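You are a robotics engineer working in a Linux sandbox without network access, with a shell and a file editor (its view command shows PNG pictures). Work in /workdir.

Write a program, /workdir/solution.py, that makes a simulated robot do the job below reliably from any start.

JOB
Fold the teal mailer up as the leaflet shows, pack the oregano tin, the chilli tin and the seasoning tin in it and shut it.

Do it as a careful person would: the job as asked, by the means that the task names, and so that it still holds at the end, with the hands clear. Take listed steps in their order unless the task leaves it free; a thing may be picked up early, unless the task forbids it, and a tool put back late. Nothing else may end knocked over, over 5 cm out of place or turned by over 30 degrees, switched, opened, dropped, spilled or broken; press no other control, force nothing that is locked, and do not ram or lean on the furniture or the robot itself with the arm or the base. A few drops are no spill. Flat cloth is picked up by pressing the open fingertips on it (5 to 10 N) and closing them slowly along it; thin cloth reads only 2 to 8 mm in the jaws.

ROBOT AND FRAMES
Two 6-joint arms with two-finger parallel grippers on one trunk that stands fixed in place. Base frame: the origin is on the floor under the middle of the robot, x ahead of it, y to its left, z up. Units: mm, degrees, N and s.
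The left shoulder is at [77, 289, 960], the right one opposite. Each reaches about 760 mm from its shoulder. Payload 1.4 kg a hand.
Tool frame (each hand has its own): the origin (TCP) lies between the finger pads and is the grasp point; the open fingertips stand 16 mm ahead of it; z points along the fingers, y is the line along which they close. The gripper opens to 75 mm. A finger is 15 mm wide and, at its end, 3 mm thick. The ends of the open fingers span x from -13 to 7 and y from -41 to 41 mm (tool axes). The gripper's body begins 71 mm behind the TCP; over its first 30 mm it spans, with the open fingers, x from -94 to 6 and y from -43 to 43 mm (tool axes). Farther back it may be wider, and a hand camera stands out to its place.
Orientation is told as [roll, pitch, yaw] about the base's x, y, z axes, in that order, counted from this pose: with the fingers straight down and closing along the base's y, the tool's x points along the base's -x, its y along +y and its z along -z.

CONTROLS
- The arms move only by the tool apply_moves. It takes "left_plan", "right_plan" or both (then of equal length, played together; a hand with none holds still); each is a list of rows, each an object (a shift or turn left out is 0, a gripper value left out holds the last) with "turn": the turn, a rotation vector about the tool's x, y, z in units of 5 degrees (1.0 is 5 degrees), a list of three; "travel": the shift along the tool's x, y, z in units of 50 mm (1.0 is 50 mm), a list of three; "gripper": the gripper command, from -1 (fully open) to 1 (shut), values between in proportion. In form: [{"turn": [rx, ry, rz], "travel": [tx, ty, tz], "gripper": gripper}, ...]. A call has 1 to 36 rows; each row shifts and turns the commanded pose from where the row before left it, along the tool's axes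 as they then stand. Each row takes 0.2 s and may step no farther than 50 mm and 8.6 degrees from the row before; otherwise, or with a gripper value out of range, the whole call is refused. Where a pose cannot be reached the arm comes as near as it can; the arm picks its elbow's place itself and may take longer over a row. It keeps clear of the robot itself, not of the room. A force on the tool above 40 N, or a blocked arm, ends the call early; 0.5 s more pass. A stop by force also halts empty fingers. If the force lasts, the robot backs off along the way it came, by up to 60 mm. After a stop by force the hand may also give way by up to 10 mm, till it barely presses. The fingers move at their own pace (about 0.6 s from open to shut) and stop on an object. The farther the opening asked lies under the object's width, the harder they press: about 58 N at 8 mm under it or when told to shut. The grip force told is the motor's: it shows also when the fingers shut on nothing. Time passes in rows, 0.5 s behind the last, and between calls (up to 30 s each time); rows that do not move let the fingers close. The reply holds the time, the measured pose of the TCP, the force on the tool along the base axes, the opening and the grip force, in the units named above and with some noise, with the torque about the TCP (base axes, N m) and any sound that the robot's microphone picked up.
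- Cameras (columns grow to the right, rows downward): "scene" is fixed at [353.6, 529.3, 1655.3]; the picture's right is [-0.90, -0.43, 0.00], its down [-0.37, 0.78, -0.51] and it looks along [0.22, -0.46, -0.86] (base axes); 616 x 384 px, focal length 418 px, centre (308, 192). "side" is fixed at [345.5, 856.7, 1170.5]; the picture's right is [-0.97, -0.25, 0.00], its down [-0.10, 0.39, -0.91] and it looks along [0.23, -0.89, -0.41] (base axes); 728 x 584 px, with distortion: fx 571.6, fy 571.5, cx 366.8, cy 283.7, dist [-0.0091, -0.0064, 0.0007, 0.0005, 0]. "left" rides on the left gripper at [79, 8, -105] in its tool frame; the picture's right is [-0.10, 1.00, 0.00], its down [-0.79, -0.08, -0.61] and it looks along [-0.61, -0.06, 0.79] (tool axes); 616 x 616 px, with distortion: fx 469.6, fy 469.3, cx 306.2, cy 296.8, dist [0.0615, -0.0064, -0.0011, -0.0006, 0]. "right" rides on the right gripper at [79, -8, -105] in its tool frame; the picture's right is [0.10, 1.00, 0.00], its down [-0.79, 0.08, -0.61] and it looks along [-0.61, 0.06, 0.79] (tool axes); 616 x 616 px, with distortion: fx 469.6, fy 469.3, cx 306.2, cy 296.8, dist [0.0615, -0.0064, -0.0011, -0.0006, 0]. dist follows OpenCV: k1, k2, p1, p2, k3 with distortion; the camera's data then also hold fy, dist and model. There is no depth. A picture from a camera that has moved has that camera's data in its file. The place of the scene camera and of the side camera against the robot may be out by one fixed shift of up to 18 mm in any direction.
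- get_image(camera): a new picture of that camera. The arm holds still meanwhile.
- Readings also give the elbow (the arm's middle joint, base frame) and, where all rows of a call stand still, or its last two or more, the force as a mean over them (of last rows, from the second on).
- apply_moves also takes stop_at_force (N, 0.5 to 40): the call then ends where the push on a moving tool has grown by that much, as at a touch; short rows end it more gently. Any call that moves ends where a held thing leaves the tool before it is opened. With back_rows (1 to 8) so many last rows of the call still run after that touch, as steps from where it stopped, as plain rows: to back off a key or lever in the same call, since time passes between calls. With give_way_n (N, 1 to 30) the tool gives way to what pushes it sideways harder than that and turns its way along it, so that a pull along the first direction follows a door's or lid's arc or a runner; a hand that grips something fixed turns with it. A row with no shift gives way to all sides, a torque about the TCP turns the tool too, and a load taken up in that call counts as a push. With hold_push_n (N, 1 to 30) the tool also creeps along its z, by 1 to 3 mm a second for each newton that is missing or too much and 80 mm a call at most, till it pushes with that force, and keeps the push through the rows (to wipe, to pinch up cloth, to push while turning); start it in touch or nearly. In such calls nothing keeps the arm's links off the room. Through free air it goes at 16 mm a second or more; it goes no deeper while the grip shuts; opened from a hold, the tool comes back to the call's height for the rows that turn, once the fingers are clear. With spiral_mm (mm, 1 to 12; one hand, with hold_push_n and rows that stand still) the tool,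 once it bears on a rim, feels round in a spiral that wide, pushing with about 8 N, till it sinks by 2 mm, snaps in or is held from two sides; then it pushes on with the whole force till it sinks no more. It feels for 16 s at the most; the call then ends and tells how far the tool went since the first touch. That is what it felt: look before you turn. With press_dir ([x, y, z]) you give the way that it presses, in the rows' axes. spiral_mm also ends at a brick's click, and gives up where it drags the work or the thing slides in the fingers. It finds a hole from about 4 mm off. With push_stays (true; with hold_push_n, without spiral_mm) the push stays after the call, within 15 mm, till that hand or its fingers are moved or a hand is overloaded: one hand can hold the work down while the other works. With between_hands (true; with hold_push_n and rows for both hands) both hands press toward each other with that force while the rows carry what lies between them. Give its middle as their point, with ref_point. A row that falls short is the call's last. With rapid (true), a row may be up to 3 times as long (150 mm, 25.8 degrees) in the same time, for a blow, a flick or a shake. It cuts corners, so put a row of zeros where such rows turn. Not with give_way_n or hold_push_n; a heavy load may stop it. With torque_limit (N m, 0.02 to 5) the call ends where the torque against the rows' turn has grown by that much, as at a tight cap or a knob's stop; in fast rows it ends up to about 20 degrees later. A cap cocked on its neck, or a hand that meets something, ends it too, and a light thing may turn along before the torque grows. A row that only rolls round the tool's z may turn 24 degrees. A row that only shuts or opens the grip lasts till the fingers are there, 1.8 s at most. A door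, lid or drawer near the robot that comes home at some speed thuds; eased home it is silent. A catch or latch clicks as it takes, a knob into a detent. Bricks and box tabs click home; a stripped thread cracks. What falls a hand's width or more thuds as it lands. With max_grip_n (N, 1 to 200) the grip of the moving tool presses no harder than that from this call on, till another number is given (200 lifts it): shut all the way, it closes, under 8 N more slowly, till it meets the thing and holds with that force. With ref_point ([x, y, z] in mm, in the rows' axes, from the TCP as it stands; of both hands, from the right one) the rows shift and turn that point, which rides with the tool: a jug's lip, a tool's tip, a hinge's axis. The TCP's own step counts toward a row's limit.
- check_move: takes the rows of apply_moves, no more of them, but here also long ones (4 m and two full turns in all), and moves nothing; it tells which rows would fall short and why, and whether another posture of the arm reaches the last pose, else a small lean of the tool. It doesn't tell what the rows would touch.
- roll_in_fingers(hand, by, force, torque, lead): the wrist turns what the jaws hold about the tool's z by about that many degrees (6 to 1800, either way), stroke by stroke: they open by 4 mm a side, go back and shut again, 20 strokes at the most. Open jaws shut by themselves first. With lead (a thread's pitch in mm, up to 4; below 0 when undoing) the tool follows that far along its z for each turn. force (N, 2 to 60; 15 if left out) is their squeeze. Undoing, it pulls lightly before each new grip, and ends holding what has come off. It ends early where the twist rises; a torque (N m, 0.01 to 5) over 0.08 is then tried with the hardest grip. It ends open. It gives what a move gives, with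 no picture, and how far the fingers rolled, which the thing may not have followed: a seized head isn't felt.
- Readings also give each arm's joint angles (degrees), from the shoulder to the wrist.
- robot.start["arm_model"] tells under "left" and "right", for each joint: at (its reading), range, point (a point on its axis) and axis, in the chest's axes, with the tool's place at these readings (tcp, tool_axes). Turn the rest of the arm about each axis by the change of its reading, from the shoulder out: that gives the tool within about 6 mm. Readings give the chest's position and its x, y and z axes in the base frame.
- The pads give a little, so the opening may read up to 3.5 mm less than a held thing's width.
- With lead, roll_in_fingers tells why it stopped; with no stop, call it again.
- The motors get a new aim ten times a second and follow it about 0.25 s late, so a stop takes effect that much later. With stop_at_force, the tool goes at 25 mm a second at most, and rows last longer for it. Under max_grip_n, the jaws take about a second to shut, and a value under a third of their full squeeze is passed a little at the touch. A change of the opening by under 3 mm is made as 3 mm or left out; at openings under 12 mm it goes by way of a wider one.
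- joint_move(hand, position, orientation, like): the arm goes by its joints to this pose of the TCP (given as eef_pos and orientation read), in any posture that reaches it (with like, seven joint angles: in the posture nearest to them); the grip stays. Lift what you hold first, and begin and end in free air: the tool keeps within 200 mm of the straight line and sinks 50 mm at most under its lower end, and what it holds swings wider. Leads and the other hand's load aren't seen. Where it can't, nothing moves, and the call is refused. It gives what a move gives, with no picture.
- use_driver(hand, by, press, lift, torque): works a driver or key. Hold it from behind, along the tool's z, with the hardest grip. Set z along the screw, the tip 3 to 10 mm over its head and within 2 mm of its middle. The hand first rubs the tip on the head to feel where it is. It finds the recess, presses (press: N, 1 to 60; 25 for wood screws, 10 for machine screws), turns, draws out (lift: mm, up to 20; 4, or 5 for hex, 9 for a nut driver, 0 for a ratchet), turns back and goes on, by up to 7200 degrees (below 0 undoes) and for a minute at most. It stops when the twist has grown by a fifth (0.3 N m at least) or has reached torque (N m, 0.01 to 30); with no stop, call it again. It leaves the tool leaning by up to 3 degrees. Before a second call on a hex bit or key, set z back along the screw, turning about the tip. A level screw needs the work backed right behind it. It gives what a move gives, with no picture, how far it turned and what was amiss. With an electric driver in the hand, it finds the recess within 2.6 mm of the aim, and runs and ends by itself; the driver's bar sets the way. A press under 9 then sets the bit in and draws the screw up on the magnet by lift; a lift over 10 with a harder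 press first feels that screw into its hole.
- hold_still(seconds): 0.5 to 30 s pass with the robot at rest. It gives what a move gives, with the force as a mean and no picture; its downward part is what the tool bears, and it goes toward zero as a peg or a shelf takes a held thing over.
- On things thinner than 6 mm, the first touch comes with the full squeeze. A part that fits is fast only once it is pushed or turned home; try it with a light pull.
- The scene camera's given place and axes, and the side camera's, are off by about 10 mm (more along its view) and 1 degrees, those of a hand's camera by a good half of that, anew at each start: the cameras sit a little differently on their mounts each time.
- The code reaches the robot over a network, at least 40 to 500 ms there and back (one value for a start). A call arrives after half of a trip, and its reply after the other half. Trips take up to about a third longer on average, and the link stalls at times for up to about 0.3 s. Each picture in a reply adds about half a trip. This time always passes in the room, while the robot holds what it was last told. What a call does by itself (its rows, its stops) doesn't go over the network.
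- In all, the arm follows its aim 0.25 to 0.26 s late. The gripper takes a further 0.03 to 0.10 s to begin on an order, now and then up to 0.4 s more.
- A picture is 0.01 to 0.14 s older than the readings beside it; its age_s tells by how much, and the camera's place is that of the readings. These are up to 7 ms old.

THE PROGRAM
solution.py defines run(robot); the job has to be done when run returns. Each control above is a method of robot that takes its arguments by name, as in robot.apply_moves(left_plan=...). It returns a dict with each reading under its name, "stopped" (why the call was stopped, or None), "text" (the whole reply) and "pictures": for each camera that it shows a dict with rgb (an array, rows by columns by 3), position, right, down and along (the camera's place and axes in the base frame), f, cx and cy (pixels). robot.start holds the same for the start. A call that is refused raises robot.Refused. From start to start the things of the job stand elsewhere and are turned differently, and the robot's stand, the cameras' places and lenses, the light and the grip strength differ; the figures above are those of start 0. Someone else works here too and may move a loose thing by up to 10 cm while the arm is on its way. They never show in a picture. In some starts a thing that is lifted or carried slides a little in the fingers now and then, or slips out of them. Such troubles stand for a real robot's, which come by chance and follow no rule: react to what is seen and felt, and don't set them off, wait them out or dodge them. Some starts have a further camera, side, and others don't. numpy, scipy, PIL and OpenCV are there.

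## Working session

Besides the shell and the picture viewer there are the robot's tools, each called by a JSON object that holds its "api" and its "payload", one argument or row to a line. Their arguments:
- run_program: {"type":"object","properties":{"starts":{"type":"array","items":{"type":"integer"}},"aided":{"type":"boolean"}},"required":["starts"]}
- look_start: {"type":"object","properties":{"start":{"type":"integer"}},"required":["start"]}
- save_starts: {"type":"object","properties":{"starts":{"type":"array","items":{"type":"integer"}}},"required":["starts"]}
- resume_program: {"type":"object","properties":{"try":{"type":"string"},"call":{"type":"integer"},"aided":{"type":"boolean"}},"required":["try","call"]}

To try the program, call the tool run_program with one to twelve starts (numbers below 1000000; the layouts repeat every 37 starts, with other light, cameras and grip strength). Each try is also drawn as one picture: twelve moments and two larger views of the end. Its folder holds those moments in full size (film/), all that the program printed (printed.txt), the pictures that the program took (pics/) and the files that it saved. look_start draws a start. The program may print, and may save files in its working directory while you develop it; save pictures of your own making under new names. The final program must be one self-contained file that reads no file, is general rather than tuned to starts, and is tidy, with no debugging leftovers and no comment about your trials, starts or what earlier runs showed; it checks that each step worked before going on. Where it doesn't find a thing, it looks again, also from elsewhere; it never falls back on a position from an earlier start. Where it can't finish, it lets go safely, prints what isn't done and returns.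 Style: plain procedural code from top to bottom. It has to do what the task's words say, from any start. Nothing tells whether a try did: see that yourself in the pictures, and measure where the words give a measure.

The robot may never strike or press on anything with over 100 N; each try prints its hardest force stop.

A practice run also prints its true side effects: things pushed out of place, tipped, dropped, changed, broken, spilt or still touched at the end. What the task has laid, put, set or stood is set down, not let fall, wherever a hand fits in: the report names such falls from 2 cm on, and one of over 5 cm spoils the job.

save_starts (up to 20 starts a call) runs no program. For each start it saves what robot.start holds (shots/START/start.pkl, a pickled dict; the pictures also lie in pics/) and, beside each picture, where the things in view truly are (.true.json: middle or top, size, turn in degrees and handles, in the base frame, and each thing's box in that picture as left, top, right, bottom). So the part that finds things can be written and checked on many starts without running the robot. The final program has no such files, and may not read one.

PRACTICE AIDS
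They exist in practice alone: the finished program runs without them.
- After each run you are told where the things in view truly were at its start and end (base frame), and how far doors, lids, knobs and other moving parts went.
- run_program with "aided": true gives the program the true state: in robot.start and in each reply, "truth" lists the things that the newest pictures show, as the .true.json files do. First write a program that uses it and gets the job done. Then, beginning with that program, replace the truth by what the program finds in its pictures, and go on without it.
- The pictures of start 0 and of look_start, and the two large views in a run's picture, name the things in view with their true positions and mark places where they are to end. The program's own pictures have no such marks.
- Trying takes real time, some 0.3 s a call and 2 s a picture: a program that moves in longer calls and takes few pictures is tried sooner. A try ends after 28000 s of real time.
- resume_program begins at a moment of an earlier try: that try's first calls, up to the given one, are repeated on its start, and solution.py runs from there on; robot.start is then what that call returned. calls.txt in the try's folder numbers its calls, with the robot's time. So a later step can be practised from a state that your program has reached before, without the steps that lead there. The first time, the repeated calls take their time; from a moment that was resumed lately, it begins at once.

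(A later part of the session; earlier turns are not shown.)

```bash
cd /workdir && cat src/e_fold.py src/f_sides.py
```

```text
# ---------------------------------------------------------------- folding

def on(name, angles, x, y, off=0.):
    """Where a point of a panel is, 'off' above its outer face, when the creases have these angles."""
    R, t = panel_poses({**S['angles'], **angles})[name]
    return R @ A(x, y, off - CARD / 2) + t


def inward(name, angles):
    """The direction in which a panel's inner face looks."""
    return panel_poses({**S['angles'], **angles})[name][0][:, 2]


def bending(goal, count):
    """Even steps from the creases' present angles to those of a goal."""
    return [{crease: S['angles'].get(crease, 0.) * (1 - share) + angle * share for crease, angle in goal.items()}
            for share in np.linspace(0, 1, count + 1)]


def sprung(goal):
    """Guesses of where creases have come to rest that were to be bent to a goal."""
    return [{}] + [{crease: keep * (angle - 12 * np.sign(angle)) for crease, angle in goal.items()} for keep in (.2, .4, .55, .7)]


def prise(hand, name, edge, normal, camera, goal, preload, enough, most=40):
    """Lifts a flap off the table by the friction of a fingertip against its edge, until it keeps a gap."""
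    width = 32
    for attempt in range(7):
        axes = tool_axes(lean(-normal, 10), camera)
        hover(hand, on(name, {}, *edge) + 15 * normal + 45 * Z, axes, opening(width), fingertip(axes, width, normal))
        look([hand], dict.fromkeys(goal, 6.), sprung(goal) if attempt else [{}])
        start = on(name, {}, *edge)
        gap = start[2] = max(start[2], 0)
        LOG('prise', name, attempt, 'gap %.1f' % gap, truth_line())
        if gap > enough:
            return
        rake = 10 if gap < 3 else 22
        axes = tool_axes(lean(-normal, rake), camera)
        at = fingertip(axes, width, normal) - gap * Z
        force = preload * (1 + .15 * attempt) * (1 if gap < 5 else .6)
        plan = [step_to(start + 11 * normal + 8 * Z, axes, at=at), step_to(start + 11 * normal, axes, rows=4, force=-5 * Z, at=at),
                step_to(start + 2 * normal, axes, rows=8, force=-5 * Z - force * normal, at=at)]
        for angles in bending(goal, 8):
            tilt = panel_poses({**S['angles'], **angles})[name][0]
            follow = tool_axes(lean(-normal, min(rake + np.linalg.norm(turn_of(tilt)), most)), camera)
            plan.append(step_to(on(name, angles, *(edge + 2 * normal[:2])), follow, rows=2, force=-force * tilt @ normal, at=at))
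        top = plan[-1]
        braced(hand, plan + [step_to(top['point'], top['axes'], rows=4, at=at), step_to(start * (1, 1, 0) + 15 * normal + top['point'][2] * Z, tool_axes(lean(-normal, 10), camera), at=at)])
    raise GiveUp('the %s does not lift off the table' % name)


def lever_lid(x=-40, slew=35):
    """Goes under the raised tuck flap and swings the lid up on a taut path, which bends the back wall more than the lid."""
    axes = lambda angle: Rz(slew) @ tool_axes(lean(-Y, angle), -X)
    edge, goal = on('tuck', {}, x, 292), {'back': 80, 'lid': 36, 'tuck': 3}
    ahead = Rz(slew) @ -Y
    depth = min(edge[2] - 9, 42)
    tip = edge + depth * (ahead - Z) - 3 * Z
    behind = tip - (depth + 25) * ahead
    hover('left', behind + 50 * Z, axes(42))
    plan = [step_to(behind, axes(50)), step_to(tip, axes(50), rows=3)]
    for share, angles in zip(np.linspace(0, 1, 8), bending(goal, 7)):
        normal, along = inward('tuck', angles), unit(on('tuck', angles, x, 292) - on('tuck', angles, x, 240))
        slope = atan(along[2], along[1])
        point = on('tuck', angles, tip[0], 292 - 1.3 * depth, -3) if slope > 50 else on('tuck', angles, x, 292) + tip - edge
        plan.append(step_to(point, axes(np.interp(slope, (30, 80), (50, 35))), rows=3, force=(1 + share) * (normal + .6 * along)))
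    back = [step_to(w['point'] - 8 * unit(w['force']), w['axes'], rows=2) for w in plan[:3:-1]]
    return plan + back, goal


def swing(hand, path, most):
    """Pushes a flap through waypoints, correcting force and aim by how the fingertip keeps up."""
    extra, shift = 0., np.zeros(3)
    for w in path:
        expected, normal = np.linalg.norm(w['force']), unit(w['force'])
        force = np.clip(expected + extra, 0, most)
        braced(hand, [{**w, 'point': w['point'] + shift, 'force': force * normal}])
        miss = w['point'] + given(w['point']) - tip_now(hand, w['at'], force * normal)[0]
        extra = force - expected + np.clip(.18 * miss @ normal, -.9, .9)
        shift = np.clip(shift + np.clip(.5 * (miss - miss @ normal * normal), -2.5, 2.5), -9, 9)
        LOG('   aim', w['point'], 'f %.1f lag %.1f' % (force, miss @ normal), miss)


def wall_path(name, x, angles, load=1.):
    """The way of a fingertip on the outer face of the front or back wall."""
    sign, reach = (1, 110) if name == 'back' else (-1, 106)
    return [step_to(np.maximum(on(name, {name: angle}, x, sign * reach, -2), (-999, -999, 4)),
                    tool_axes(lean(-sign * Y, np.interp(angle, (50, 80, 110, 135, 155), (52, 42, 50, 50, 33))), -X), rows=2,
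                    force=load * (2.3 + angle / 21 + .4 * max(angle - 132, 0)) * inward(name, {name: angle})) for angle in angles]


def overfold(hand, name, x, start, end=155, most=24):
    """Folds the front or back wall far over and holds it there, so that it springs back to upright."""
    swing(hand, wall_path(name, x, np.r_[np.arange(start, 128, 11), np.linspace(133, end, 6)]), most)
    S['reply'] = S['robot'].hold_still(seconds=12)
    show('side')
    way = wall_path(name, x, np.linspace(end, 70, 6), 0)
    braced(hand, way + [step_to(way[-1]['point'] * (1, 2.1, .8), way[-1]['axes'])])


def tip_back(hand):
    """Tips the mailer onto its back edge by pressing on the standing lid, until the other hand sees its front in the air."""
    axes, start = tool_axes(lean(Y, 5), -X), dict(S['angles'])
    point = lambda swung: on('tuck', {**start, 'floor': swung}, -35, 268, 5)
    hover(hand, point(-10) + 50 * Z, axes)
    sweep({hand: [step_to(point(-10), axes)]})
    swung = 0
    for more in (21, 6, 6, 6):
        sweep({hand: [step_to(point(angle), axes, rows=2) for angle in np.arange(swung, swung + more + 1, 3)]})
        swung += more
        guesses = [{'floor': tilt, 'back': start['back'] - swung + tilt} for tilt in np.arange(0, swung, 4.)]
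        look([OTHER[hand]], {'floor': 3., 'back': 5., 'lid': 3.}, guesses, (4., 1.5))
        if S['angles'].get('floor', 0) > 7:
            return [step_to(point(angle), axes, rows=2) for angle in np.arange(swung, -11, -5)] + [step_to(point(-10) + 50 * Z, axes)]
    raise GiveUp('the front wall does not come off the table')


# ---------------------------------------------------------------- the ears and the side walls

def gripping_pose(hand, wall):
    """Where and how a hand holds the front wall or the side wall at its own end."""
    s = -SIDE[hand]
    if wall == 'front':
        return A(62 * s, -59, 38), tool_axes(lean(-s * X, 32), s * X)
    return A(95 * s, -18, 40), tool_axes(lean(Y, 36), -Y)


def follow_holder():
    """Takes the mailer's place from where the hand that holds it has got to."""
    hand, point, axes, force = S['holder']
    tip, now = tip_now(hand, force=-force * Z)
    spin, (origin, F) = turn_of(now @ axes.T)[2], mailer_frame()
    S['place'] = np.r_[(origin + F @ (tip - Rz(spin) @ point))[:2], S['place'][2] + spin]
    S['rest'] = reading(hand)


def grip_wall(hand, wall):
    """Takes a standing wall between the fingers; the other hand then lets go of the mailer."""
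    point, axes = gripping_pose(hand, wall)
    top = on('front', {}, point[0], -112, CARD / 2) * (1, 1, 0) + point[2] * Z if wall == 'front' else point
    hover(hand, top + 60 * Z, axes, opening(40))
    sweep({hand: [step_to(top, axes, rows=5), step_to(point, axes, opening(16), rows=4), step_to(point, axes, SHUT, rows=4)]})
    miss = (tip_now(hand)[0] - point) * (1, 1, 0)
    if 'holder' in S:
        drop_wall()
    S['holder'] = hand, point + miss - miss @ axes[:, 1] * axes[:, 1], axes, 0
    S['angles'].update({'front': 90} if wall == 'front' else {})
    follow_holder()


def press_down(force, lift=0.):
    """Presses the held mailer on the table, or lifts it."""
    hand, point, axes, _ = S['holder']
    sweep({hand: [step_to(point + lift * Z, axes, rows=5, force=-force * Z)]})
    S['holder'] = hand, point, axes, force
    if not lift:
        follow_holder()


def carry(place):
    """Slides the held mailer to a new place."""
    hand, point, axes, _ = S['holder']
    press_down(0, 5)
    count = int(apart(S['place'], place) / 25) + 1
    move({hand: [(*in_room(point + 5 * Z, axes, place=way), None, 2) for way in np.linspace(S['place'], place, count + 1)[1:]]})
    S['place'] = np.array(place, float)
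    press_down(3)


def drop_wall():
    """Lets go of the wall that is held."""
    press_down(0)
    hand, point, axes, _ = S.pop('holder')
    del S['rest']
    above = point + A(0, 0, 42) - 10 * axes[:, 2]
    sweep({hand: [step_to(point, axes, opening(34), rows=3), step_to(above, axes), step_to(above + A(-100 * SIDE[hand], 0, 25), axes)]})


def make_way(hand, plans, later=()):
    """Slides the held mailer to where a hand can best follow one of these plans, and the holder its later one; tells which."""
    holder, point, axes, _ = S['holder']
    grid = np.stack(np.meshgrid(np.arange(260, 581, 20.), np.arange(0, 381, 20.), np.arange(-130, 11, 7.)), -1).reshape(-1, 3)
    places, rim = np.r_[S['place'][None], grid], card_points(S['angles'], 5)
    room = np.minimum(room_for(places, rim[rim[:, 2] < 35]), S['far'] - placed(places, rim)[..., 0].max(-1))
    base = np.minimum(room, reach(holder, places, sum(later, [step_to(point, axes)])))
    scores = [np.minimum(np.minimum(base, reach(hand, places, plan)), 14) - .01 * apart(places, S['place']) for plan in plans]
    which, where = np.unravel_index(np.argmax(scores), (len(plans), len(places)))
    LOG('make_way', hand, which, places[where], '%.1f' % scores[which][where])
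    DBG['score'] = scores[which][where], places[where]
    if where:
        carry(places[where])
    return which


def ear_path(hand, wall, angles, low, load=1.):
    """The way of a fingertip on the outer face of an ear, for a hand that is upright or lies low."""
    s, name = -SIDE[hand], wall + ' ear ' + hand[0].upper()
    slews, y = ((5, 0, -28, -40), 82) if wall == 'back' else ((-38, -35, -15, 3), -82)
    path = []
    for angle in angles:
        axes = Rz(18 * s) @ tool_axes(lean(-s * X, 20), -s * X)
        if low:
            axes = Rz(s * np.interp(angle, (-10, 40, 90, 150), slews)) @ tool_axes(lean(-s * X, 46), -Y)
        normal = inward(name, {wall: 88, name: angle})
        at = TIP + A(5 * np.clip(3 * axes[:, 0] @ normal, -1, 1), 0, 0)
        path.append(step_to(on(name, {wall: 88, name: angle}, 135 * s, y, -1.5), axes, SHUT, 2, load * (.8 + abs(angle) / 60) * normal, at))
    return path


def beside(hand, w, height=0.):
    """A waypoint moved out to the hand's own side, clear of the ears and wings."""
    return {**w, 'point': A(-190 * SIDE[hand], w['point'][1], w['point'][2] + height), 'force': np.zeros(3), 'rows': 1}


def fold_ear(hand, wall, end=150):
    """Folds an ear far in and holds it there, so that it springs back to about square."""
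    def plans(low):
        way_in = ear_path(hand, wall, (-38,), low, 0)
        way_out = ear_path(hand, wall, np.linspace(end, 55, 5), low, 0)
        return ([beside(hand, way_in[0], 70), beside(hand, way_in[0])] + way_in, ear_path(hand, wall, np.linspace(-5, end, 10), low),
                way_out + [beside(hand, way_out[-1]), beside(hand, way_out[-1], 70)])

    way_in, path, way_out = plans(make_way(hand, [sum(plans(low), []) for low in (False, True)]))
    press_down(14)
    hover(hand, way_in[0]['point'], way_in[0]['axes'], SHUT, way_in[0]['at'])
    braced(hand, way_in)
    swing(hand, path, 6)
    S['reply'] = S['robot'].hold_still(seconds=5)
    show('side')
    braced(hand, way_out)
    S['angles'][wall + ' ear ' + hand[0].upper()] = 86


def roll_path(hand, y=-22, shut=False):
    """The way of the fingers that raise a side wall and roll it over: one follows the inner wall, one backs the outer."""
    s, side = -SIDE[hand], hand[0].upper()
    stages = np.array([(10, 4, 52), (25, 12, 52), (38, 20, 50), (51, 27, 48), (64, 34, 46), (77, 42, 44), (88, 52, 40), (90, 70, 32),
                       (90, 88, 23), (90, 105, 15), (90, 122, 9), (90, 138, 4), (90, 153, 1), (90, 167, 0)], float)
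    path = []
    for outer, roll, slope in stages:
        angles = {'outer ' + side: outer, 'top ' + side: roll / 2, 'inner ' + side: roll / 2}
        point, normal = on('inner ' + side, angles, 211 * s, y, -1), inward('inner ' + side, angles)
        width = np.interp(outer, (38, 64), (0, 0 if shut else 60)) if outer < 80 else (103 - s * point[0]) / cos(slope)
        axes = tool_axes(lean(-s * X, slope), -Y)
        force = (1.2 + roll / 45) * normal
        force -= s * X * max(0, 220 + s * np.cross(point - 98 * s * X, force)[1]) / 60 * (roll > 80)
        path.append(step_to(point, axes, opening(width), 2, force, fingertip(axes, width, -s * X)))
    return path


def lift_side(hand):
    """Goes under the side wall while the other hand lifts the mailer, and bends it up far enough to stay off the table."""
    s, path = -SIDE[hand], roll_path(hand)[:3]
    under = [step_to((x * s, -26, z), path[0]['axes'], SHUT, rows) for x, z, rows in ((262, 70, 1), (258, 8, 1), (216, 6, 4))]
    make_way(hand, [under + path])
    hover(hand, under[0]['point'], under[0]['axes'])
    press_down(0, 34)
    sweep({hand: under})
    press_down(12)
    bend_side(hand)


def bend_side(hand):
    s, path = -SIDE[hand], roll_path(hand, shut=True)[:5]
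    swing(hand, path, 6)
    braced(hand, [step_to(w['point'], w['axes'], rows=2) for w in path[:0:-1]] + [step_to((255 * s, -22, 60), path[0]['axes'])])


def right_back_wall(hand):
    """Swings the back wall upright by pushing on a wing of the lid from behind."""
    s, name, start = -SIDE[hand], 'wing ' + hand[0].upper(), S['angles']['back']
    axes = tool_axes(lean(-s * X, 50), -Y)
    w = lambda back, x=124: step_to(on(name, {'back': back}, x * s, 195, -2), axes, SHUT, 2, at=TIP + 5 * X)
    hover(hand, w(start - 14, 175)['point'], axes)
    braced(hand, [w(back) for back in (start - 14, start, 90, 97, 104)]); show('side')
    braced(hand, [w(back) for back in (97, 90, 80, 70)] + [w(70, 180)])


def roll_side(hand):
    """Rolls the raised side wall over the ears and squeezes its tabs home."""
    s, side, path = -SIDE[hand], hand[0].upper(), roll_path(hand)[1:]
    hover(hand, (255 * s, -22, 70), path[0]['axes'])
    braced(hand, [step_to((245 * s, -22, 40), path[0]['axes']), step_to((200 * s, -22, 40), path[0]['axes'], rows=3)])
    swing(hand, path, 7)
    axes = path[-1]['axes']
    for attempt in range(3):
        braced(hand, [step_to((85 * s, -22, 20), axes, opening(38), 3), step_to((85 * s, -22, 7), axes, None, 5, -(5 + 2 * attempt) * Z)])
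        for width in (22, 12, 0):
            braced(hand, [step_to(((101 - max(width, 12) / 2) * s, -22, 8), axes, opening(width), 4)])
        if S['reply'][hand + '_width'] < 12:
            break
    home = 7.5 < S['reply'][hand + '_width'] < 12
    braced(hand, [step_to((95 * s, -22, 8), axes, opening(34), 3), step_to((96 * s, -22, 100), axes)])
    S['angles'].update({'outer ' + side: 90, 'top ' + side: 80, 'inner ' + side: 100})
    return home
```

```bash
cd /workdir && cat src/h_lid.py src/x_debug.py; cat tools/clear.py; cat tools/env.py
```

```text
# ---------------------------------------------------------------- the lid

def wing_step(hand, depth, front, width, force=(0, 0, 0)):
    """Open fingers astride a wing's crease: the front fingertip so far in from the crease and so far in front of the lid."""
    s, tilt = -SIDE[hand], panel_poses(S['angles'])['lid'][0]
    axes = tool_axes(tilt @ A(-s * sin(66), -cos(66), 0), s * X)
    return step_to(on('lid', {}, (87 - depth) * s, 180, CARD / 2 + front), axes, opening(width), 2, tilt @ (A(-s, 0, 1) * force),
                   fingertip(axes, width - 2, tilt[:, 2]) - 5 * X)


def fold_wing(hand, end):
    """Squeezes a bent wing far in and holds it there, so that it springs back to about square."""
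    name, rest = 'wing ' + hand[0].upper(), S['angles']['wing ' + hand[0].upper()]

    def plans():
        path = [wing_step(hand, -36 * cos(angle) - 2, 36 * sin(angle), 60, (.5 + (angle - rest) / 22) * A(sin(angle), 0, cos(angle))) for angle in np.linspace(rest, 95, 4)]
        path += [wing_step(hand, depth, 36, width, (force, 0, 0)) for depth, width, force in ((10, 60, 2.7), (19, 58, 3), (27, 54, 3.3), (34, 46, 3.5), (40, 41, 4), (46, 40, 4.5))]
        way_out = [wing_step(hand, depth, width - 10, width) for depth, width in ((30, 44), (24, 60), (16, 72), (-5, 72), (-60, 72))]
        return [wing_step(hand, -100, 30, 60), wing_step(hand, -36 * cos(rest) - 22, 36 * sin(rest), 60)], path, way_out

    way_in, path, way_out = plans()
    make_way(hand, [way_in + path + way_out])
    press_down(12)
    hover(hand, way_in[0]['point'], way_in[0]['axes'], way_in[0]['grip'], way_in[0]['at'])
    braced(hand, way_in)
    swing(hand, path, 10)
    for angle in (end - 10, end, end):
        tip = tip_now(hand, path[-1]['at'], 4 * SIDE[hand] * X)[0]
        depth = np.clip(87 + SIDE[hand] * (tip - given(tip))[0], 15, 50)
        front = min(depth * sin(angle) / -cos(angle) - 1.45 / cos(angle), 53.5 * sin(angle) + 1.3)
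        braced(hand, [{**wing_step(hand, depth, front, front + 1, (4, 0, 0)), 'rows': 3}])
        LOG('   depth %.1f front %.1f' % (depth, front))
    S['reply'] = S['robot'].hold_still(seconds=6)
    show('side')
    braced(hand, way_out)
    S['angles'][name] = 88


def flap_path(hand, name, stages, slant, grip, out=0., load=0.):
    """The way of the fingers that hold a wing or the tuck flap; a stage is the lid's slope and the flap's angle."""
    s, path = -SIDE[hand], []
    for slope, angle in stages:
        angles = {**lid_at(slope), name: angle}
        axes = panel_poses({**S['angles'], **angles})[name][0] @ tool_axes(A(-s * sin(slant), -cos(slant), 0), s * X)
        point = on(name, angles, *((38 * s, 258) if name == 'tuck' else (108 * s, 184)), CARD / 2) - out * axes[:, 2]
        path.append(step_to(point, axes, grip, 2, -load * min(angle / 30, 1) * inward('lid', angles)))
    return path


def crease_flap(hand, name):
    """Takes a wing or the tuck flap between the fingers and bends it, and leaves the lid about upright."""
    start = S['angles']['back'] + S['angles']['lid'] - 90, S['angles'].get(name, 0)
    bent, drawn, rest = ((-36, 100), (9, 54), (-3, 52)) if name == 'tuck' else ((min(start[0], -12), 100), (-10, 54), (-10, 54))

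    def plans(slant):
        way = lambda stages, grip, **more: flap_path(hand, name, stages, slant, grip, **more)
        return (way([start], opening(50), out=55) + way([start], opening(50)),
                way([start, start, *np.linspace(start, bent, 10)], SHUT, load=2 * (name == 'tuck')),
                way([*np.linspace(bent, drawn, 5), drawn, rest], SHUT) + way([rest, rest], opening(40)) + way([rest], None, out=55))

    slants = (28, 44) if name == 'tuck' else (45, 60)
    way_in, path, way_out = plans(slants[make_way(hand, [sum(plans(slant), []) for slant in slants])])
    press_down(12)
    hover(hand, way_in[0]['point'], way_in[0]['axes'], way_in[0]['grip'])
    braced(hand, way_in + path)
    S['reply'] = S['robot'].hold_still(seconds=3)
    show('side')
    braced(hand, way_out)
    S['angles'].update({**lid_at(rest[0]), name: rest[1]})


def lid_at(slope):
    """The lid's crease when the lid is so far forward of upright."""
    return {'lid': slope + 90 - S['angles']['back']}


def look_lid(hand, free, guesses=({},), slack=(4., 1.5)):
    """Looks at the open box from above and the hand's own side."""
    survey(hand, A(0, 30, 90), A(.5 * SIDE[hand], .45, -.75))
    lid = S['angles']['lid']
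    return look([hand], {'back': 2., 'lid': 8., **free}, [{**g, 'lid': lid + d} for g in guesses for d in (-10, 0, 10)], slack)


def astride(rake):
    """The left hand's axes with its fingers astride the lid's front edge."""
    return Rx(rake) @ tool_axes(lean(X, 20), -X)


def closing_path(stages):
    """The way of the open fingers that bring the lid down, one on the tuck flap and, from 36 degrees on, one on the lid."""
    path = []
    for slope, tuck in stages:
        axes = astride(max(slope + tuck / 2 - 90, -slope / 2))
        width = 72 * cos(tuck / 2) + 4 * sin(tuck / 2) + np.interp(slope, (25, 42), (7, 0))
        force = A(0, np.interp(tuck, (70, 95, 110), (0, 3, 2)), -np.interp(slope, (0, 20, 45), (.5, 2, 4)))
        path.append(step_to(on('tuck', {**lid_at(slope), 'tuck': tuck}, 15, 272, -.5), axes, opening(width), 3, force, fingertip(axes, width - 2, -Y) + 5 * X))
    return path


def pressing_path(stages):
    """The way of the rear finger that presses the lid home."""
    return [step_to(on('lid', lid_at(slope), 15, 200, -.5), astride(rake), opening(width), 2, -force * Z, fingertip(astride(rake), width - 2, Y) + 5 * X)
            for slope, rake, width, force in stages]


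def shut_lid():
    """Brings the lid down with its wings and tuck flap inside the walls, and presses it home."""
    def lowering():
        slope, tuck = S['angles']['back'] + S['angles']['lid'] - 90, S['angles']['tuck']
        return closing_path([(angle, tuck + np.interp(angle, (5, 15, 25, 36), (1, 4, 8, 15))) for angle in np.linspace(slope, 36, 6)])

    def curling():
        return closing_path([(42, 81), (46, 90), (50, 100), (53, 108), (56, 114), (61, 114), (66, 114), (70, 114)])

    def pressing():
        return pressing_path([(70, 33, 48, 4), (70, 27, 54, 4), (70, 20, 60, 4), (72, 12, 66, 4), (78, 8, 70, 6), (85, 8, 70, 8), (91, 8, 70, 10), (92, 8, 70, 13)])

    axes = Rz(10) @ tool_axes(lean(-X, 55), -Y)
    stop = lambda x, y, z, force=0: step_to((x, y, z), axes, SHUT, 3, -force * Y, TIP + 5.5 * X)
    over = lambda w: {**w, 'point': w['point'] + 25 * Z}
    park('left')
    make_way('left', [[over(lowering()[0])] + lowering() + curling() + pressing()], [[stop(20, 61, 40), stop(130, 85, 130)]])
    drop_wall()
    look_lid('left', {'tuck': 5., 'wing L': 3., 'wing R': 3.})
    path, rest = lowering(), S['angles']['tuck']
    hover('left', over(path[0])['point'], path[0]['axes'], path[0]['grip'], path[0]['at'])
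    save_state('l')
    swing('left', path, 6); show('side')
    S['angles'].update(**lid_at(36), tuck=rest + 15)
    look_lid('right', {'tuck': 8., 'wing R': 5.}, slack=(8., 3.))
    if S['angles']['back'] + S['angles']['lid'] < 120:
        raise GiveUp('the wings do not go in')
    hover('right', (130, 85, 130), axes)
    sweep({'right': [stop(20, 72, 40), stop(20, 61, 40)]}); show('side'); save_state('m')
    for k, w in enumerate(curling()):
        sweep({'left': [w], 'right': [stop(20, 61, 40, .5 * w['force'][1])]})
        if k in (2, 4, 7): show('side')
    save_state('n')
    sweep({'left': pressing()[:4], 'right': [stop(20, 64, 40)]}); show('side')
    sweep({'left': pressing()[4:]})
    S['reply'] = S['robot'].hold_still(seconds=12); show('side')
    end = pressing()[-1]
    sweep({'left': [{**end, 'force': np.zeros(3), 'point': end['point'] + 6 * Z, 'rows': 5}, {**end, 'force': np.zeros(3), 'point': end['point'] + 70 * Z}]})
    sweep({'right': [stop(20, 80, 40), stop(130, 85, 130)]})


import pickle, os, json
np.set_printoptions(precision=1, suppress=True, linewidth=220)
_LOG = open('log.txt', 'w')
DBG = {'n': 0, 'T': {}, 'pic': 0}
def LOG(*a): print(*a, file=_LOG, flush=True)
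SHORT = {'front wall': 'front', 'back wall': 'back', 'lid': 'lid', 'tuck flap': 'tuck'}
for _w, _c in (('right', 'R'), ('left', 'L')):
    SHORT.update({_w + ' front ear': 'fe' + _c, _w + ' back ear': 'be' + _c, _w + ' outer wall': 'out' + _c, _w + ' wall top': 'top' + _c,
                  _w + ' inner wall': 'in' + _c, _w + ' lid wing': 'w' + _c, _w + ' wing': 'w' + _c})
def truth_line():
    T = DBG['T']; m = T.get('')
    if m is None: return ''
    return 'M%s y%.0f t%.0f ' % (np.int32(m['centre']), m['yaw'], m['tilt']) + ' '.join('%s%s%.0f' % (n, '=' if t['n'] == DBG['n'] else '~', t['now']) for n, t in sorted(T.items()) if 'now' in t and abs(t['now']) > 1.5)
class Spy:
    def __init__(self, robot):
        self.r = robot; self.start = robot.start; self.Refused = robot.Refused; self.note(robot.start)
    def note(self, r):
        for t in r.get('truth', []):
            n = t['name'].replace('teal mailer', '').strip(); DBG['T'][SHORT.get(n, n)] = dict(t, n=DBG['n'])
    def __getattr__(self, name):
        def call(**k):
            r = getattr(self.r, name)(**k)
            DBG['n'] += 1; self.note(r)
            if name == 'apply_moves':
                for h in HANDS:
                    p, R = S['aim'][h]
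                    for row in k.get(h + '_plan', []): p, R = p + R @ A(*row['travel']) * 50, R @ turn(A(*row['turn']) * 5)
                    DBG.setdefault('rec', []).append((DBG['n'], h, h + '_plan' in k, p, R, {a: b for a, b in r.items() if a.startswith(h)}, r['stopped']))
                pickle.dump(DBG['rec'], open('rec.pkl', 'wb'))
            if name == 'apply_moves' and 'place' in S and not DBG.get('quiet'):
                F = mailer_frame()[1]; out = []; old = S['reply']; S['reply'] = r
                for h in HANDS:
                    if h + '_plan' in k: out.append('%s%s F%s w%.0f' % (h[0].upper(), tip_now(h, DBG.get('at', TIP))[0], (F.T @ A(*r[h + '_force'])).round(0), r[h + '_width']))
                S['reply'] = old
                bad = ' '.join(l for l in r['text'].split('\n') if 'reach' in l or 'stopped' in l or 'sound' in l or 'heard' in l or 'click' in l)
                LOG('#%d t%.0f' % (DBG['n'], r['time']), *out, '|', truth_line(), bad[:200])
            return r
        return call
def overlay(view, fit=None, k=0, text=''):
    pic, eye, axes, _ = view
    im = np.ascontiguousarray(pic['rgb'][:, :, ::-1]).copy()
    place, angles = (fit['place'], fit['angles']) if fit else (S['place'], S['angles'])
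    if fit: eye, axes = fit['cameras'][k]
    o, F = mailer_frame(place)
    e = visible_edges(pic, F.T @ (eye - o), F.T @ axes, angles); off, found, hidden = find_edges(pic, e, 3)
    for uv, of, f, hd in zip(e['uv'], off, found, hidden):
        cv2.circle(im, tuple(np.int32(uv * 16)), 22, (0, 255, 0) if f and abs(of) < 1.5 else (255, 128, 0) if hd else (0, 0, 255), -1, cv2.LINE_AA, 4)
    cv2.putText(im, text, (4, im.shape[0] - 8), 0, .55, (0, 0, 0), 3); cv2.putText(im, text, (4, im.shape[0] - 8), 0, .55, (255, 255, 255), 1)
    return im
def save_state(tag):
    pickle.dump({k: v for k, v in S.items() if k not in ('robot', 'reply')}, open('state_%s.pkl' % tag, 'wb')); LOG('STATE', tag, 'call', DBG['n'])
def load_state(robot, path, n=0):
    DBG['n'] = n; begin(Spy(robot)); S.update(pickle.load(open(path, 'rb')))
    if 'pose' in vars(robot): robot.pose = dict(S['aim']); DBG['follow'] = 1
def show(*cams):
    for c in cams: S['robot'].get_image(camera=c)
    LOG('#%d pic' % DBG['n'], cams, truth_line())
def SEEN(views, fit):
    for k, v in enumerate(views):
        cv2.imwrite('fit_%03d_%d.jpg' % (DBG['n'], k), overlay(v, fit, k, '#%d %d/%d' % (DBG['n'], fit['good'], fit['seen'])))
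    o, F = mailer_frame()
    LOG('#%d look %d/%d moved' % (DBG['n'], fit['good'], fit['seen']), np.r_[(F.T @ A(*(fit['place'] - S['place'])[:2], 0))[:2], fit['place'][2] - S['place'][2]], 'sd', fit['place doubt'],
        ' '.join('%s=%.0f(%.1f)' % (n, fit['angles'][n], d) for n, d in fit['doubt'].items()), '|', truth_line())
def regauge():
    shift = np.mean([S['error'][h][18:20] for h in HANDS], 0)
    for h in HANDS: S['error'][h][18:20] -= shift
    S['place'][:2] -= shift
def refind(cams):
    views = [snap(c) for c in cams]
    _, x, y, yaw = match_blank(views, S['place'][:2], 60, S['place'][2] + np.arange(-30, 31, 2), 4.)
    fit = fit_mailer(views, A(x, y, yaw), S['angles']); SEEN(views, fit); S['place'] = fit['place']
def truth_room(tray, leaflet, edge):
    n = int(2 * GRID[1] / CELL) + 1; free = np.ones((n, n), np.uint8)
    P = lambda xy: np.int32((xy - GRID[0] + GRID[1]) / CELL)
    cv2.fillPoly(free, [P(placed(A(*tray), np.array([[60, 125], [60, -125], [-60, -125], [-60, 125.]])))], 0)
    free[:, P(A(leaflet, 0))[0]:] = 0; free[:, :P(A(100, 0))[0]] = 0; free[P(A(0, 560))[1]:] = 0
    S['room'] = cv2.distanceTransform(free, cv2.DIST_L2, 5) * CELL; S['edge'] = edge; S['far'] = leaflet
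def overview(hand='left'):
    c = placed(S['place'], A(0, 50)[None])[0]
    out = unit(np.r_[c - shoulder(hand)[:2], 0]); R = tool_axes(lean(out, 25), -out)
    fly(hand, np.r_[c, TABLE + 190], R, SHUT); refind([hand])
def truth_angles():
    names = {'fe': 'front ear ', 'be': 'back ear ', 'out': 'outer ', 'top': 'top ', 'in': 'inner ', 'w': 'wing '}
    for n, t in DBG['T'].items():
        if 'now' in t: S['angles'][n if n in PANELS else names[n[:-1]] + n[-1]] = t['now']
# offline clearance helpers; exec after env.py
def hand_cloud(width=0.):
    P = []; tag = []
    for h in (0, 4, 8, 14, 20, 30, 42, 55, 70, 78):
        x0 = np.interp(h, [0, 30, 55, 70, 78], [-5, -26, -45, -70, -93]); th = np.interp(h, [0, 28, 72, 85], [2, 6.5, 14, 28])
        for x in np.linspace(x0, 6, int((6 - x0) / 8) + 2):
            for s in (1, -1):
                for y in (width / 2, min(width / 2 + th, max(43, width / 2 + 4))): P.append((x, s * y, 16 - h)); tag.append('tip' if h < 15 else 'finger')
    for h in (84, 105):
        for x in np.linspace(-94, 6, 9):
            for y in np.linspace(-43, 43, 7): P.append((x, y, 16 - h)); tag.append('rail')
    for h in np.arange(110, 231, 15):
        for a in range(0, 360, 30): P.append((-44 + 31 * cos(a), 31 * sin(a), 16 - h)); tag.append('cyl')
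    for x in (70, 88, 106):
        for y in (-27, 0, 27):
            for h in (112, 135, 158): P.append((x, y, 16 - h)); tag.append('cam')
    for x in (15, 35, 55): P.append((x, 0, -130)); tag.append('cam')
    return np.array(P), np.array(tag)
def cloud(point, axes, width=0., at=TIP):
    P, tag = hand_cloud(width); return (P - at) @ axes.T + point, tag
def to_panels(P, angles):
    out = {}
    for name, (R, t) in panel_poses(angles).items():
        L = (P - t) @ R; o = np.float32(PANELS[name][3])
        d2 = np.array([max(0, -cv2.pointPolygonTest(o, (float(a), float(b)), True)) for a, b in L[:, :2]])
        out[name] = np.hypot(d2, L[:, 2]) - 1.45
    return out
def clash(point, axes, angles, width=0., at=TIP, skip=('tip',), under=8):
    P, tag = cloud(point, axes, width, at); keep = ~np.isin(tag, skip); res = []
    for name, d in to_panels(P[keep], angles).items():
        if d.min() < under: res.append('%s-%s %.0f' % (name, tag[keep][d.argmin()], d.min()))
    if P[keep, 2].min() < under: res.append('table %.0f' % P[keep, 2].min())
    return ', '.join(res)
def between(a, b):
    (P, t), (Q, u) = cloud(*a), cloud(*b); d = np.linalg.norm(P[:, None] - Q[None], axis=2); i, j = np.unravel_index(d.argmin(), d.shape)
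    return '%s-%s %.0f' % (t[i], u[j], d.min())
def marg(hand, point, axes, at=TIP, place=None):
    return float(margin(hand, *in_room(point, axes, at, place)))
import runpy,os,numpy as np
os.makedirs('/tmp/mock',exist_ok=True); os.chdir('/tmp/mock')
G=runpy.run_path('/workdir/solution.py'); G=G['run'].__globals__
globals().update(G)
```

```bash
cd /workdir && for f in e5 e8 e15 e17 e18 e19 e21 e23 e25 e28 e29; do echo "### $f"; cat exp/$f.py; done
```

```text
### e5


def find_blank():
    views = [snap(c) for c in ('scene', 'left', 'right')]
    _, x, y, yaw = match_blank(views, (420, 120), 300, np.arange(-180, 180, 5), 8.)
    S['place'] = A(x, y, yaw)
    LOG('coarse', S['place'], truth_line())
    park('right', SHUT)
    fly('left', A(min(x, 400) - 20, y, TABLE + 200), tool_axes(lean(X, 5), -X), SHUT)
    view = snap('left')
    _, x, y, yaw = match_blank([view], S['place'][:2], 100, yaw + np.arange(-16, 17, 2), 4.)
    fit = fit_mailer([view], A(x, y, yaw), {})
    S['place'] = fit['place']; LOG('fine', S['place'], fit['good'], fit['seen'])


def run(robot):
    import time
    begin(Spy(robot)); DBG['quiet'] = 1
    find_blank()
    for hand in HANDS:
        t = time.time()
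        LOG(hand, calibrate(hand), time.time() - t); LOG(np.array2string(S['error'][hand], precision=2))
        park(hand)
    save_state('cal')
### e8


def run(robot):
    import time
    load_state(robot, '/workdir/runs/011_start12/state_cal.pkl', 57); regauge(); truth_room((390, -296, -73), 720, 245)
    goal = A(400, 150, -15); last = None
    for k in range(8):
        t = time.time(); act = best_push(goal)
        if act is None: break
        LOG('push', act[0], act[1], act[2], act[3], act[4][-1], len(act[4]), 'cpu %.1f' % (time.time() - t))
        if act[0] == 'right': park('left')
        push(*act)
        if act[0] == 'right': park('right')
        overview(); LOG(S['place'])
        if apart(S['place'], goal) < 25: break
    save_state('placed')
### e15


def run(robot):
    load_state(robot, '/workdir/runs/029_start12/state_a.pkl', 86)
    let_go(30)
    hold('right', -30, -22, tool_axes(lean(Y, 33), -X), 18)
    prise('left', 'tuck', A(-35, 292), Y, -X, {'back': 12, 'lid': 40, 'tuck': 8}, 7, 30, 27)
    save_state('a')
    plan, goal = lever_lid()
    for k, w in enumerate(plan):
        braced('left', [w]); LOG('   aim', w['point'])
        if k in (1, 5, 9): show('side')
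    R = lambda a, slew=0: Rz(slew) @ tool_axes(lean(-Y, a), -X)
    hover('left', (-90, 262, 120), R(45, 30))
    look(['left'], dict.fromkeys(goal, 8.), sprung(goal)); show('side'); save_state('b')
    b = S['angles']['back']; p = on('back', {}, -45, 110, -3)
    braced('left', [step_to((-70, 200, 14), R(55, 25)), step_to((-45, p[1] + 10, max(8, p[2] - 18)), R(55, 5), rows=6)]); show('side')
    for w in press_over('back', 1, -45, np.linspace(b, 176, 10), lambda b: R(np.interp(b, (60, 110), (55, 42))), 6):
        braced('left', [w]); LOG('   aim', w['point'], 'f %.1f' % np.linalg.norm(w['force']))
        if w['point'][1] < 45 and DBG['n'] % 3 == 0: show('side')
    show('side'); save_state('c')
    back = press_over('back', 1, -45, (165, 140, 115, 90, 70), lambda b: R(45))
    for w in back: w['force'] *= 0
    braced('left', back + [step_to(back[-1]['point'] + A(0, 70, 0), R(50), rows=3)]); show('side')
    let_go(20); show('side'); save_state('d')
### e17


def run(robot):
    load_state(robot, '/workdir/runs/031_start12/state_c.pkl', 141)
    S['robot'].hold_still(seconds=12)
    way = [step_to(point, axes, rows=2) for point, _, axes, _ in wall_path('back', -45, np.linspace(150, 70, 6))]
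    braced('left', way + [step_to(way[-1]['point'] * (1, 2.1, .7), tool_axes(lean(-Y, 40), -X))])
    S['angles'].update({'back': 83, 'lid': -21, 'tuck': -1, 'back ear L': -13, 'back ear R': -13})
    R = tool_axes(lean(Y, 50), -X)
    sweep({'right': [step_to((-30, -28, 25), tool_axes(lean(Y, 33), -X), rows=4), step_to((-30, -165, 30), R)]})
    sweep({'left': [step_to((-45, 205, 45), tool_axes(lean(-Y, 25), -X)), step_to((-45, 205, 235), tool_axes(lean(Y, 0), -X))]})
    look(['right'], dict.fromkeys(('back', 'lid', 'back ear L', 'back ear R'), 5.))
    back = tip_back('left'); show('side')
    sweep({'right': [step_to((-30, -150, 5), R), step_to((-30, -108, 5), R, rows=3)]})
    sweep({'left': back}); show('side'); S['angles']['floor'] = 0
    hold('left', -35, 10, tool_axes(lean(-Y, 8), -X), 18); show('side')
    save_state('a')
    overfold('right', 'front', -30, 25); show('side')
    let_go(90); show('side', 'scene'); save_state('b')
### e18


def run(robot):
    load_state(robot, '/workdir/runs/035_start12/state_a.pkl', 157)
    overfold('right', 'front', -30, 20); show('side')
    let_go(90); show('side', 'scene'); save_state('b')
### e19


def run(robot):
    load_state(robot, '/workdir/runs/036_start12/state_b.pkl', 180); truth_room((390, -296, -73), 720, 245)
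    S['angles'].update({'front': 85, 'front ear L': -6, 'front ear R': -6})
    sweep({'right': [step_to((-30, -200, 140), tool_axes(lean(Y, 35), -X))]}); park('right')
    hover('left', (-20, 0, 170), tool_axes(lean(X, 12), -X))
    look(['left'], {'front': 4., 'back': 4., 'lid': 3.})
    grip_front('left'); show('side'); save_state('a')
    for wall in ('front', 'back'):
        fold_ear('right', wall); show('side')
    save_state('b')
### e21


def run(robot):
    load_state(robot, '/workdir/runs/038_start12/state_r.pkl', 235)
    bend_side('right'); show('side'); save_state('a')
    right_back_wall('right'); show('side'); save_state('b')
    roll_side('right'); save_state('c')
### e23


def run(robot):
    load_state(robot, '/workdir/runs/040_start12/state_a.pkl', 280)
    S['angles'].update({'outer R': 90, 'top R': 80, 'inner R': 100, 'front ear R': 90, 'back ear R': 90, 'back': 83})
    grip_wall('right', 'side'); show('side'); save_state('a')
    fold_ear('left', 'back'); fold_ear('left', 'front'); show('side'); save_state('b')
    lift_side('left'); show('side'); save_state('c')
    LOG('home', roll_side('left')); show('side', 'left'); save_state('d')
### e25


def look_lid(hand, free, guesses=({},)):
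    survey(hand, A(0, 50, 100), A(.5 * SIDE[hand], .45, -.75))
    lid = S['angles']['lid']
    return look([hand], {'back': 2., 'lid': 8., **free}, [{**g, 'lid': lid + d} for g in guesses for d in (-10, 0, 10)], slack=(4., 1.5))


def run(robot):
    load_state(robot, '/workdir/runs/042_start12/state_a.pkl', 362)
    S['angles'].update(back=89, lid=-24)
    crease_flap('right', 'wing R'); show('side'); save_state('a')
    fold_wing('right'); show('side')
    look_lid('right', {'wing R': 8.}, [{'wing R': a} for a in (70, 90)]); save_state('b')
    grip_wall('right', 'side'); show('side')
    look_lid('left', {'wing L': 4.})
    crease_flap('left', 'wing L'); show('side')
    fold_wing('left'); show('side')
    look_lid('left', {'wing L': 8., 'tuck': 5.}, [{'wing L': a} for a in (70, 90)]); save_state('c')
    crease_flap('left', 'tuck'); show('side')
    look_lid('left', {'wing L': 4., 'tuck': 8.}); save_state('d')
    if 'pose' in vars(robot):
        shut_lid('left')
### e28


def run(robot):
    load_state(robot, '/workdir/runs/043_start12/state_a.pkl', 372)
    fold_wing('right', 150); show('side')
    look_lid('right', {'wing R': 8.}, [{'wing R': a} for a in (70, 90)]); save_state('b')
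    park('right')
    grip_wall('right', 'side'); show('side')
    look_lid('left', {'wing L': 4.})
    park('left')
    crease_flap('left', 'wing L'); show('side')
    fold_wing('left', 150); show('side')
    look_lid('left', {'wing L': 8., 'tuck': 5.}, [{'wing L': a} for a in (70, 90)]); save_state('c')
    park('left')
    crease_flap('left', 'tuck'); show('side'); save_state('d')
    shut_lid(); show('side', 'left'); save_state('z')
### e29


def run(robot):
    load_state(robot, '/workdir/runs/047_start12/state_b.pkl', 394)
    S['rest'] = reading('left')
    park('right')
    grip_wall('right', 'side')
    look_lid('left', {'wing L': 4.})
    park('left')
    crease_flap('left', 'wing L'); save_state('b')
    for attempt in range(3):
        fold_wing('left', 150 + 4 * attempt)
        look_lid('left', {'wing L': 8., 'tuck': 5.}, [{'wing L': a} for a in (70, 90)])
        park('left')
        if S['angles']['wing L'] > 84: break
    save_state('c')
    crease_flap('left', 'tuck'); save_state('d')
    shut_lid(); show('side', 'left'); save_state('z')
```

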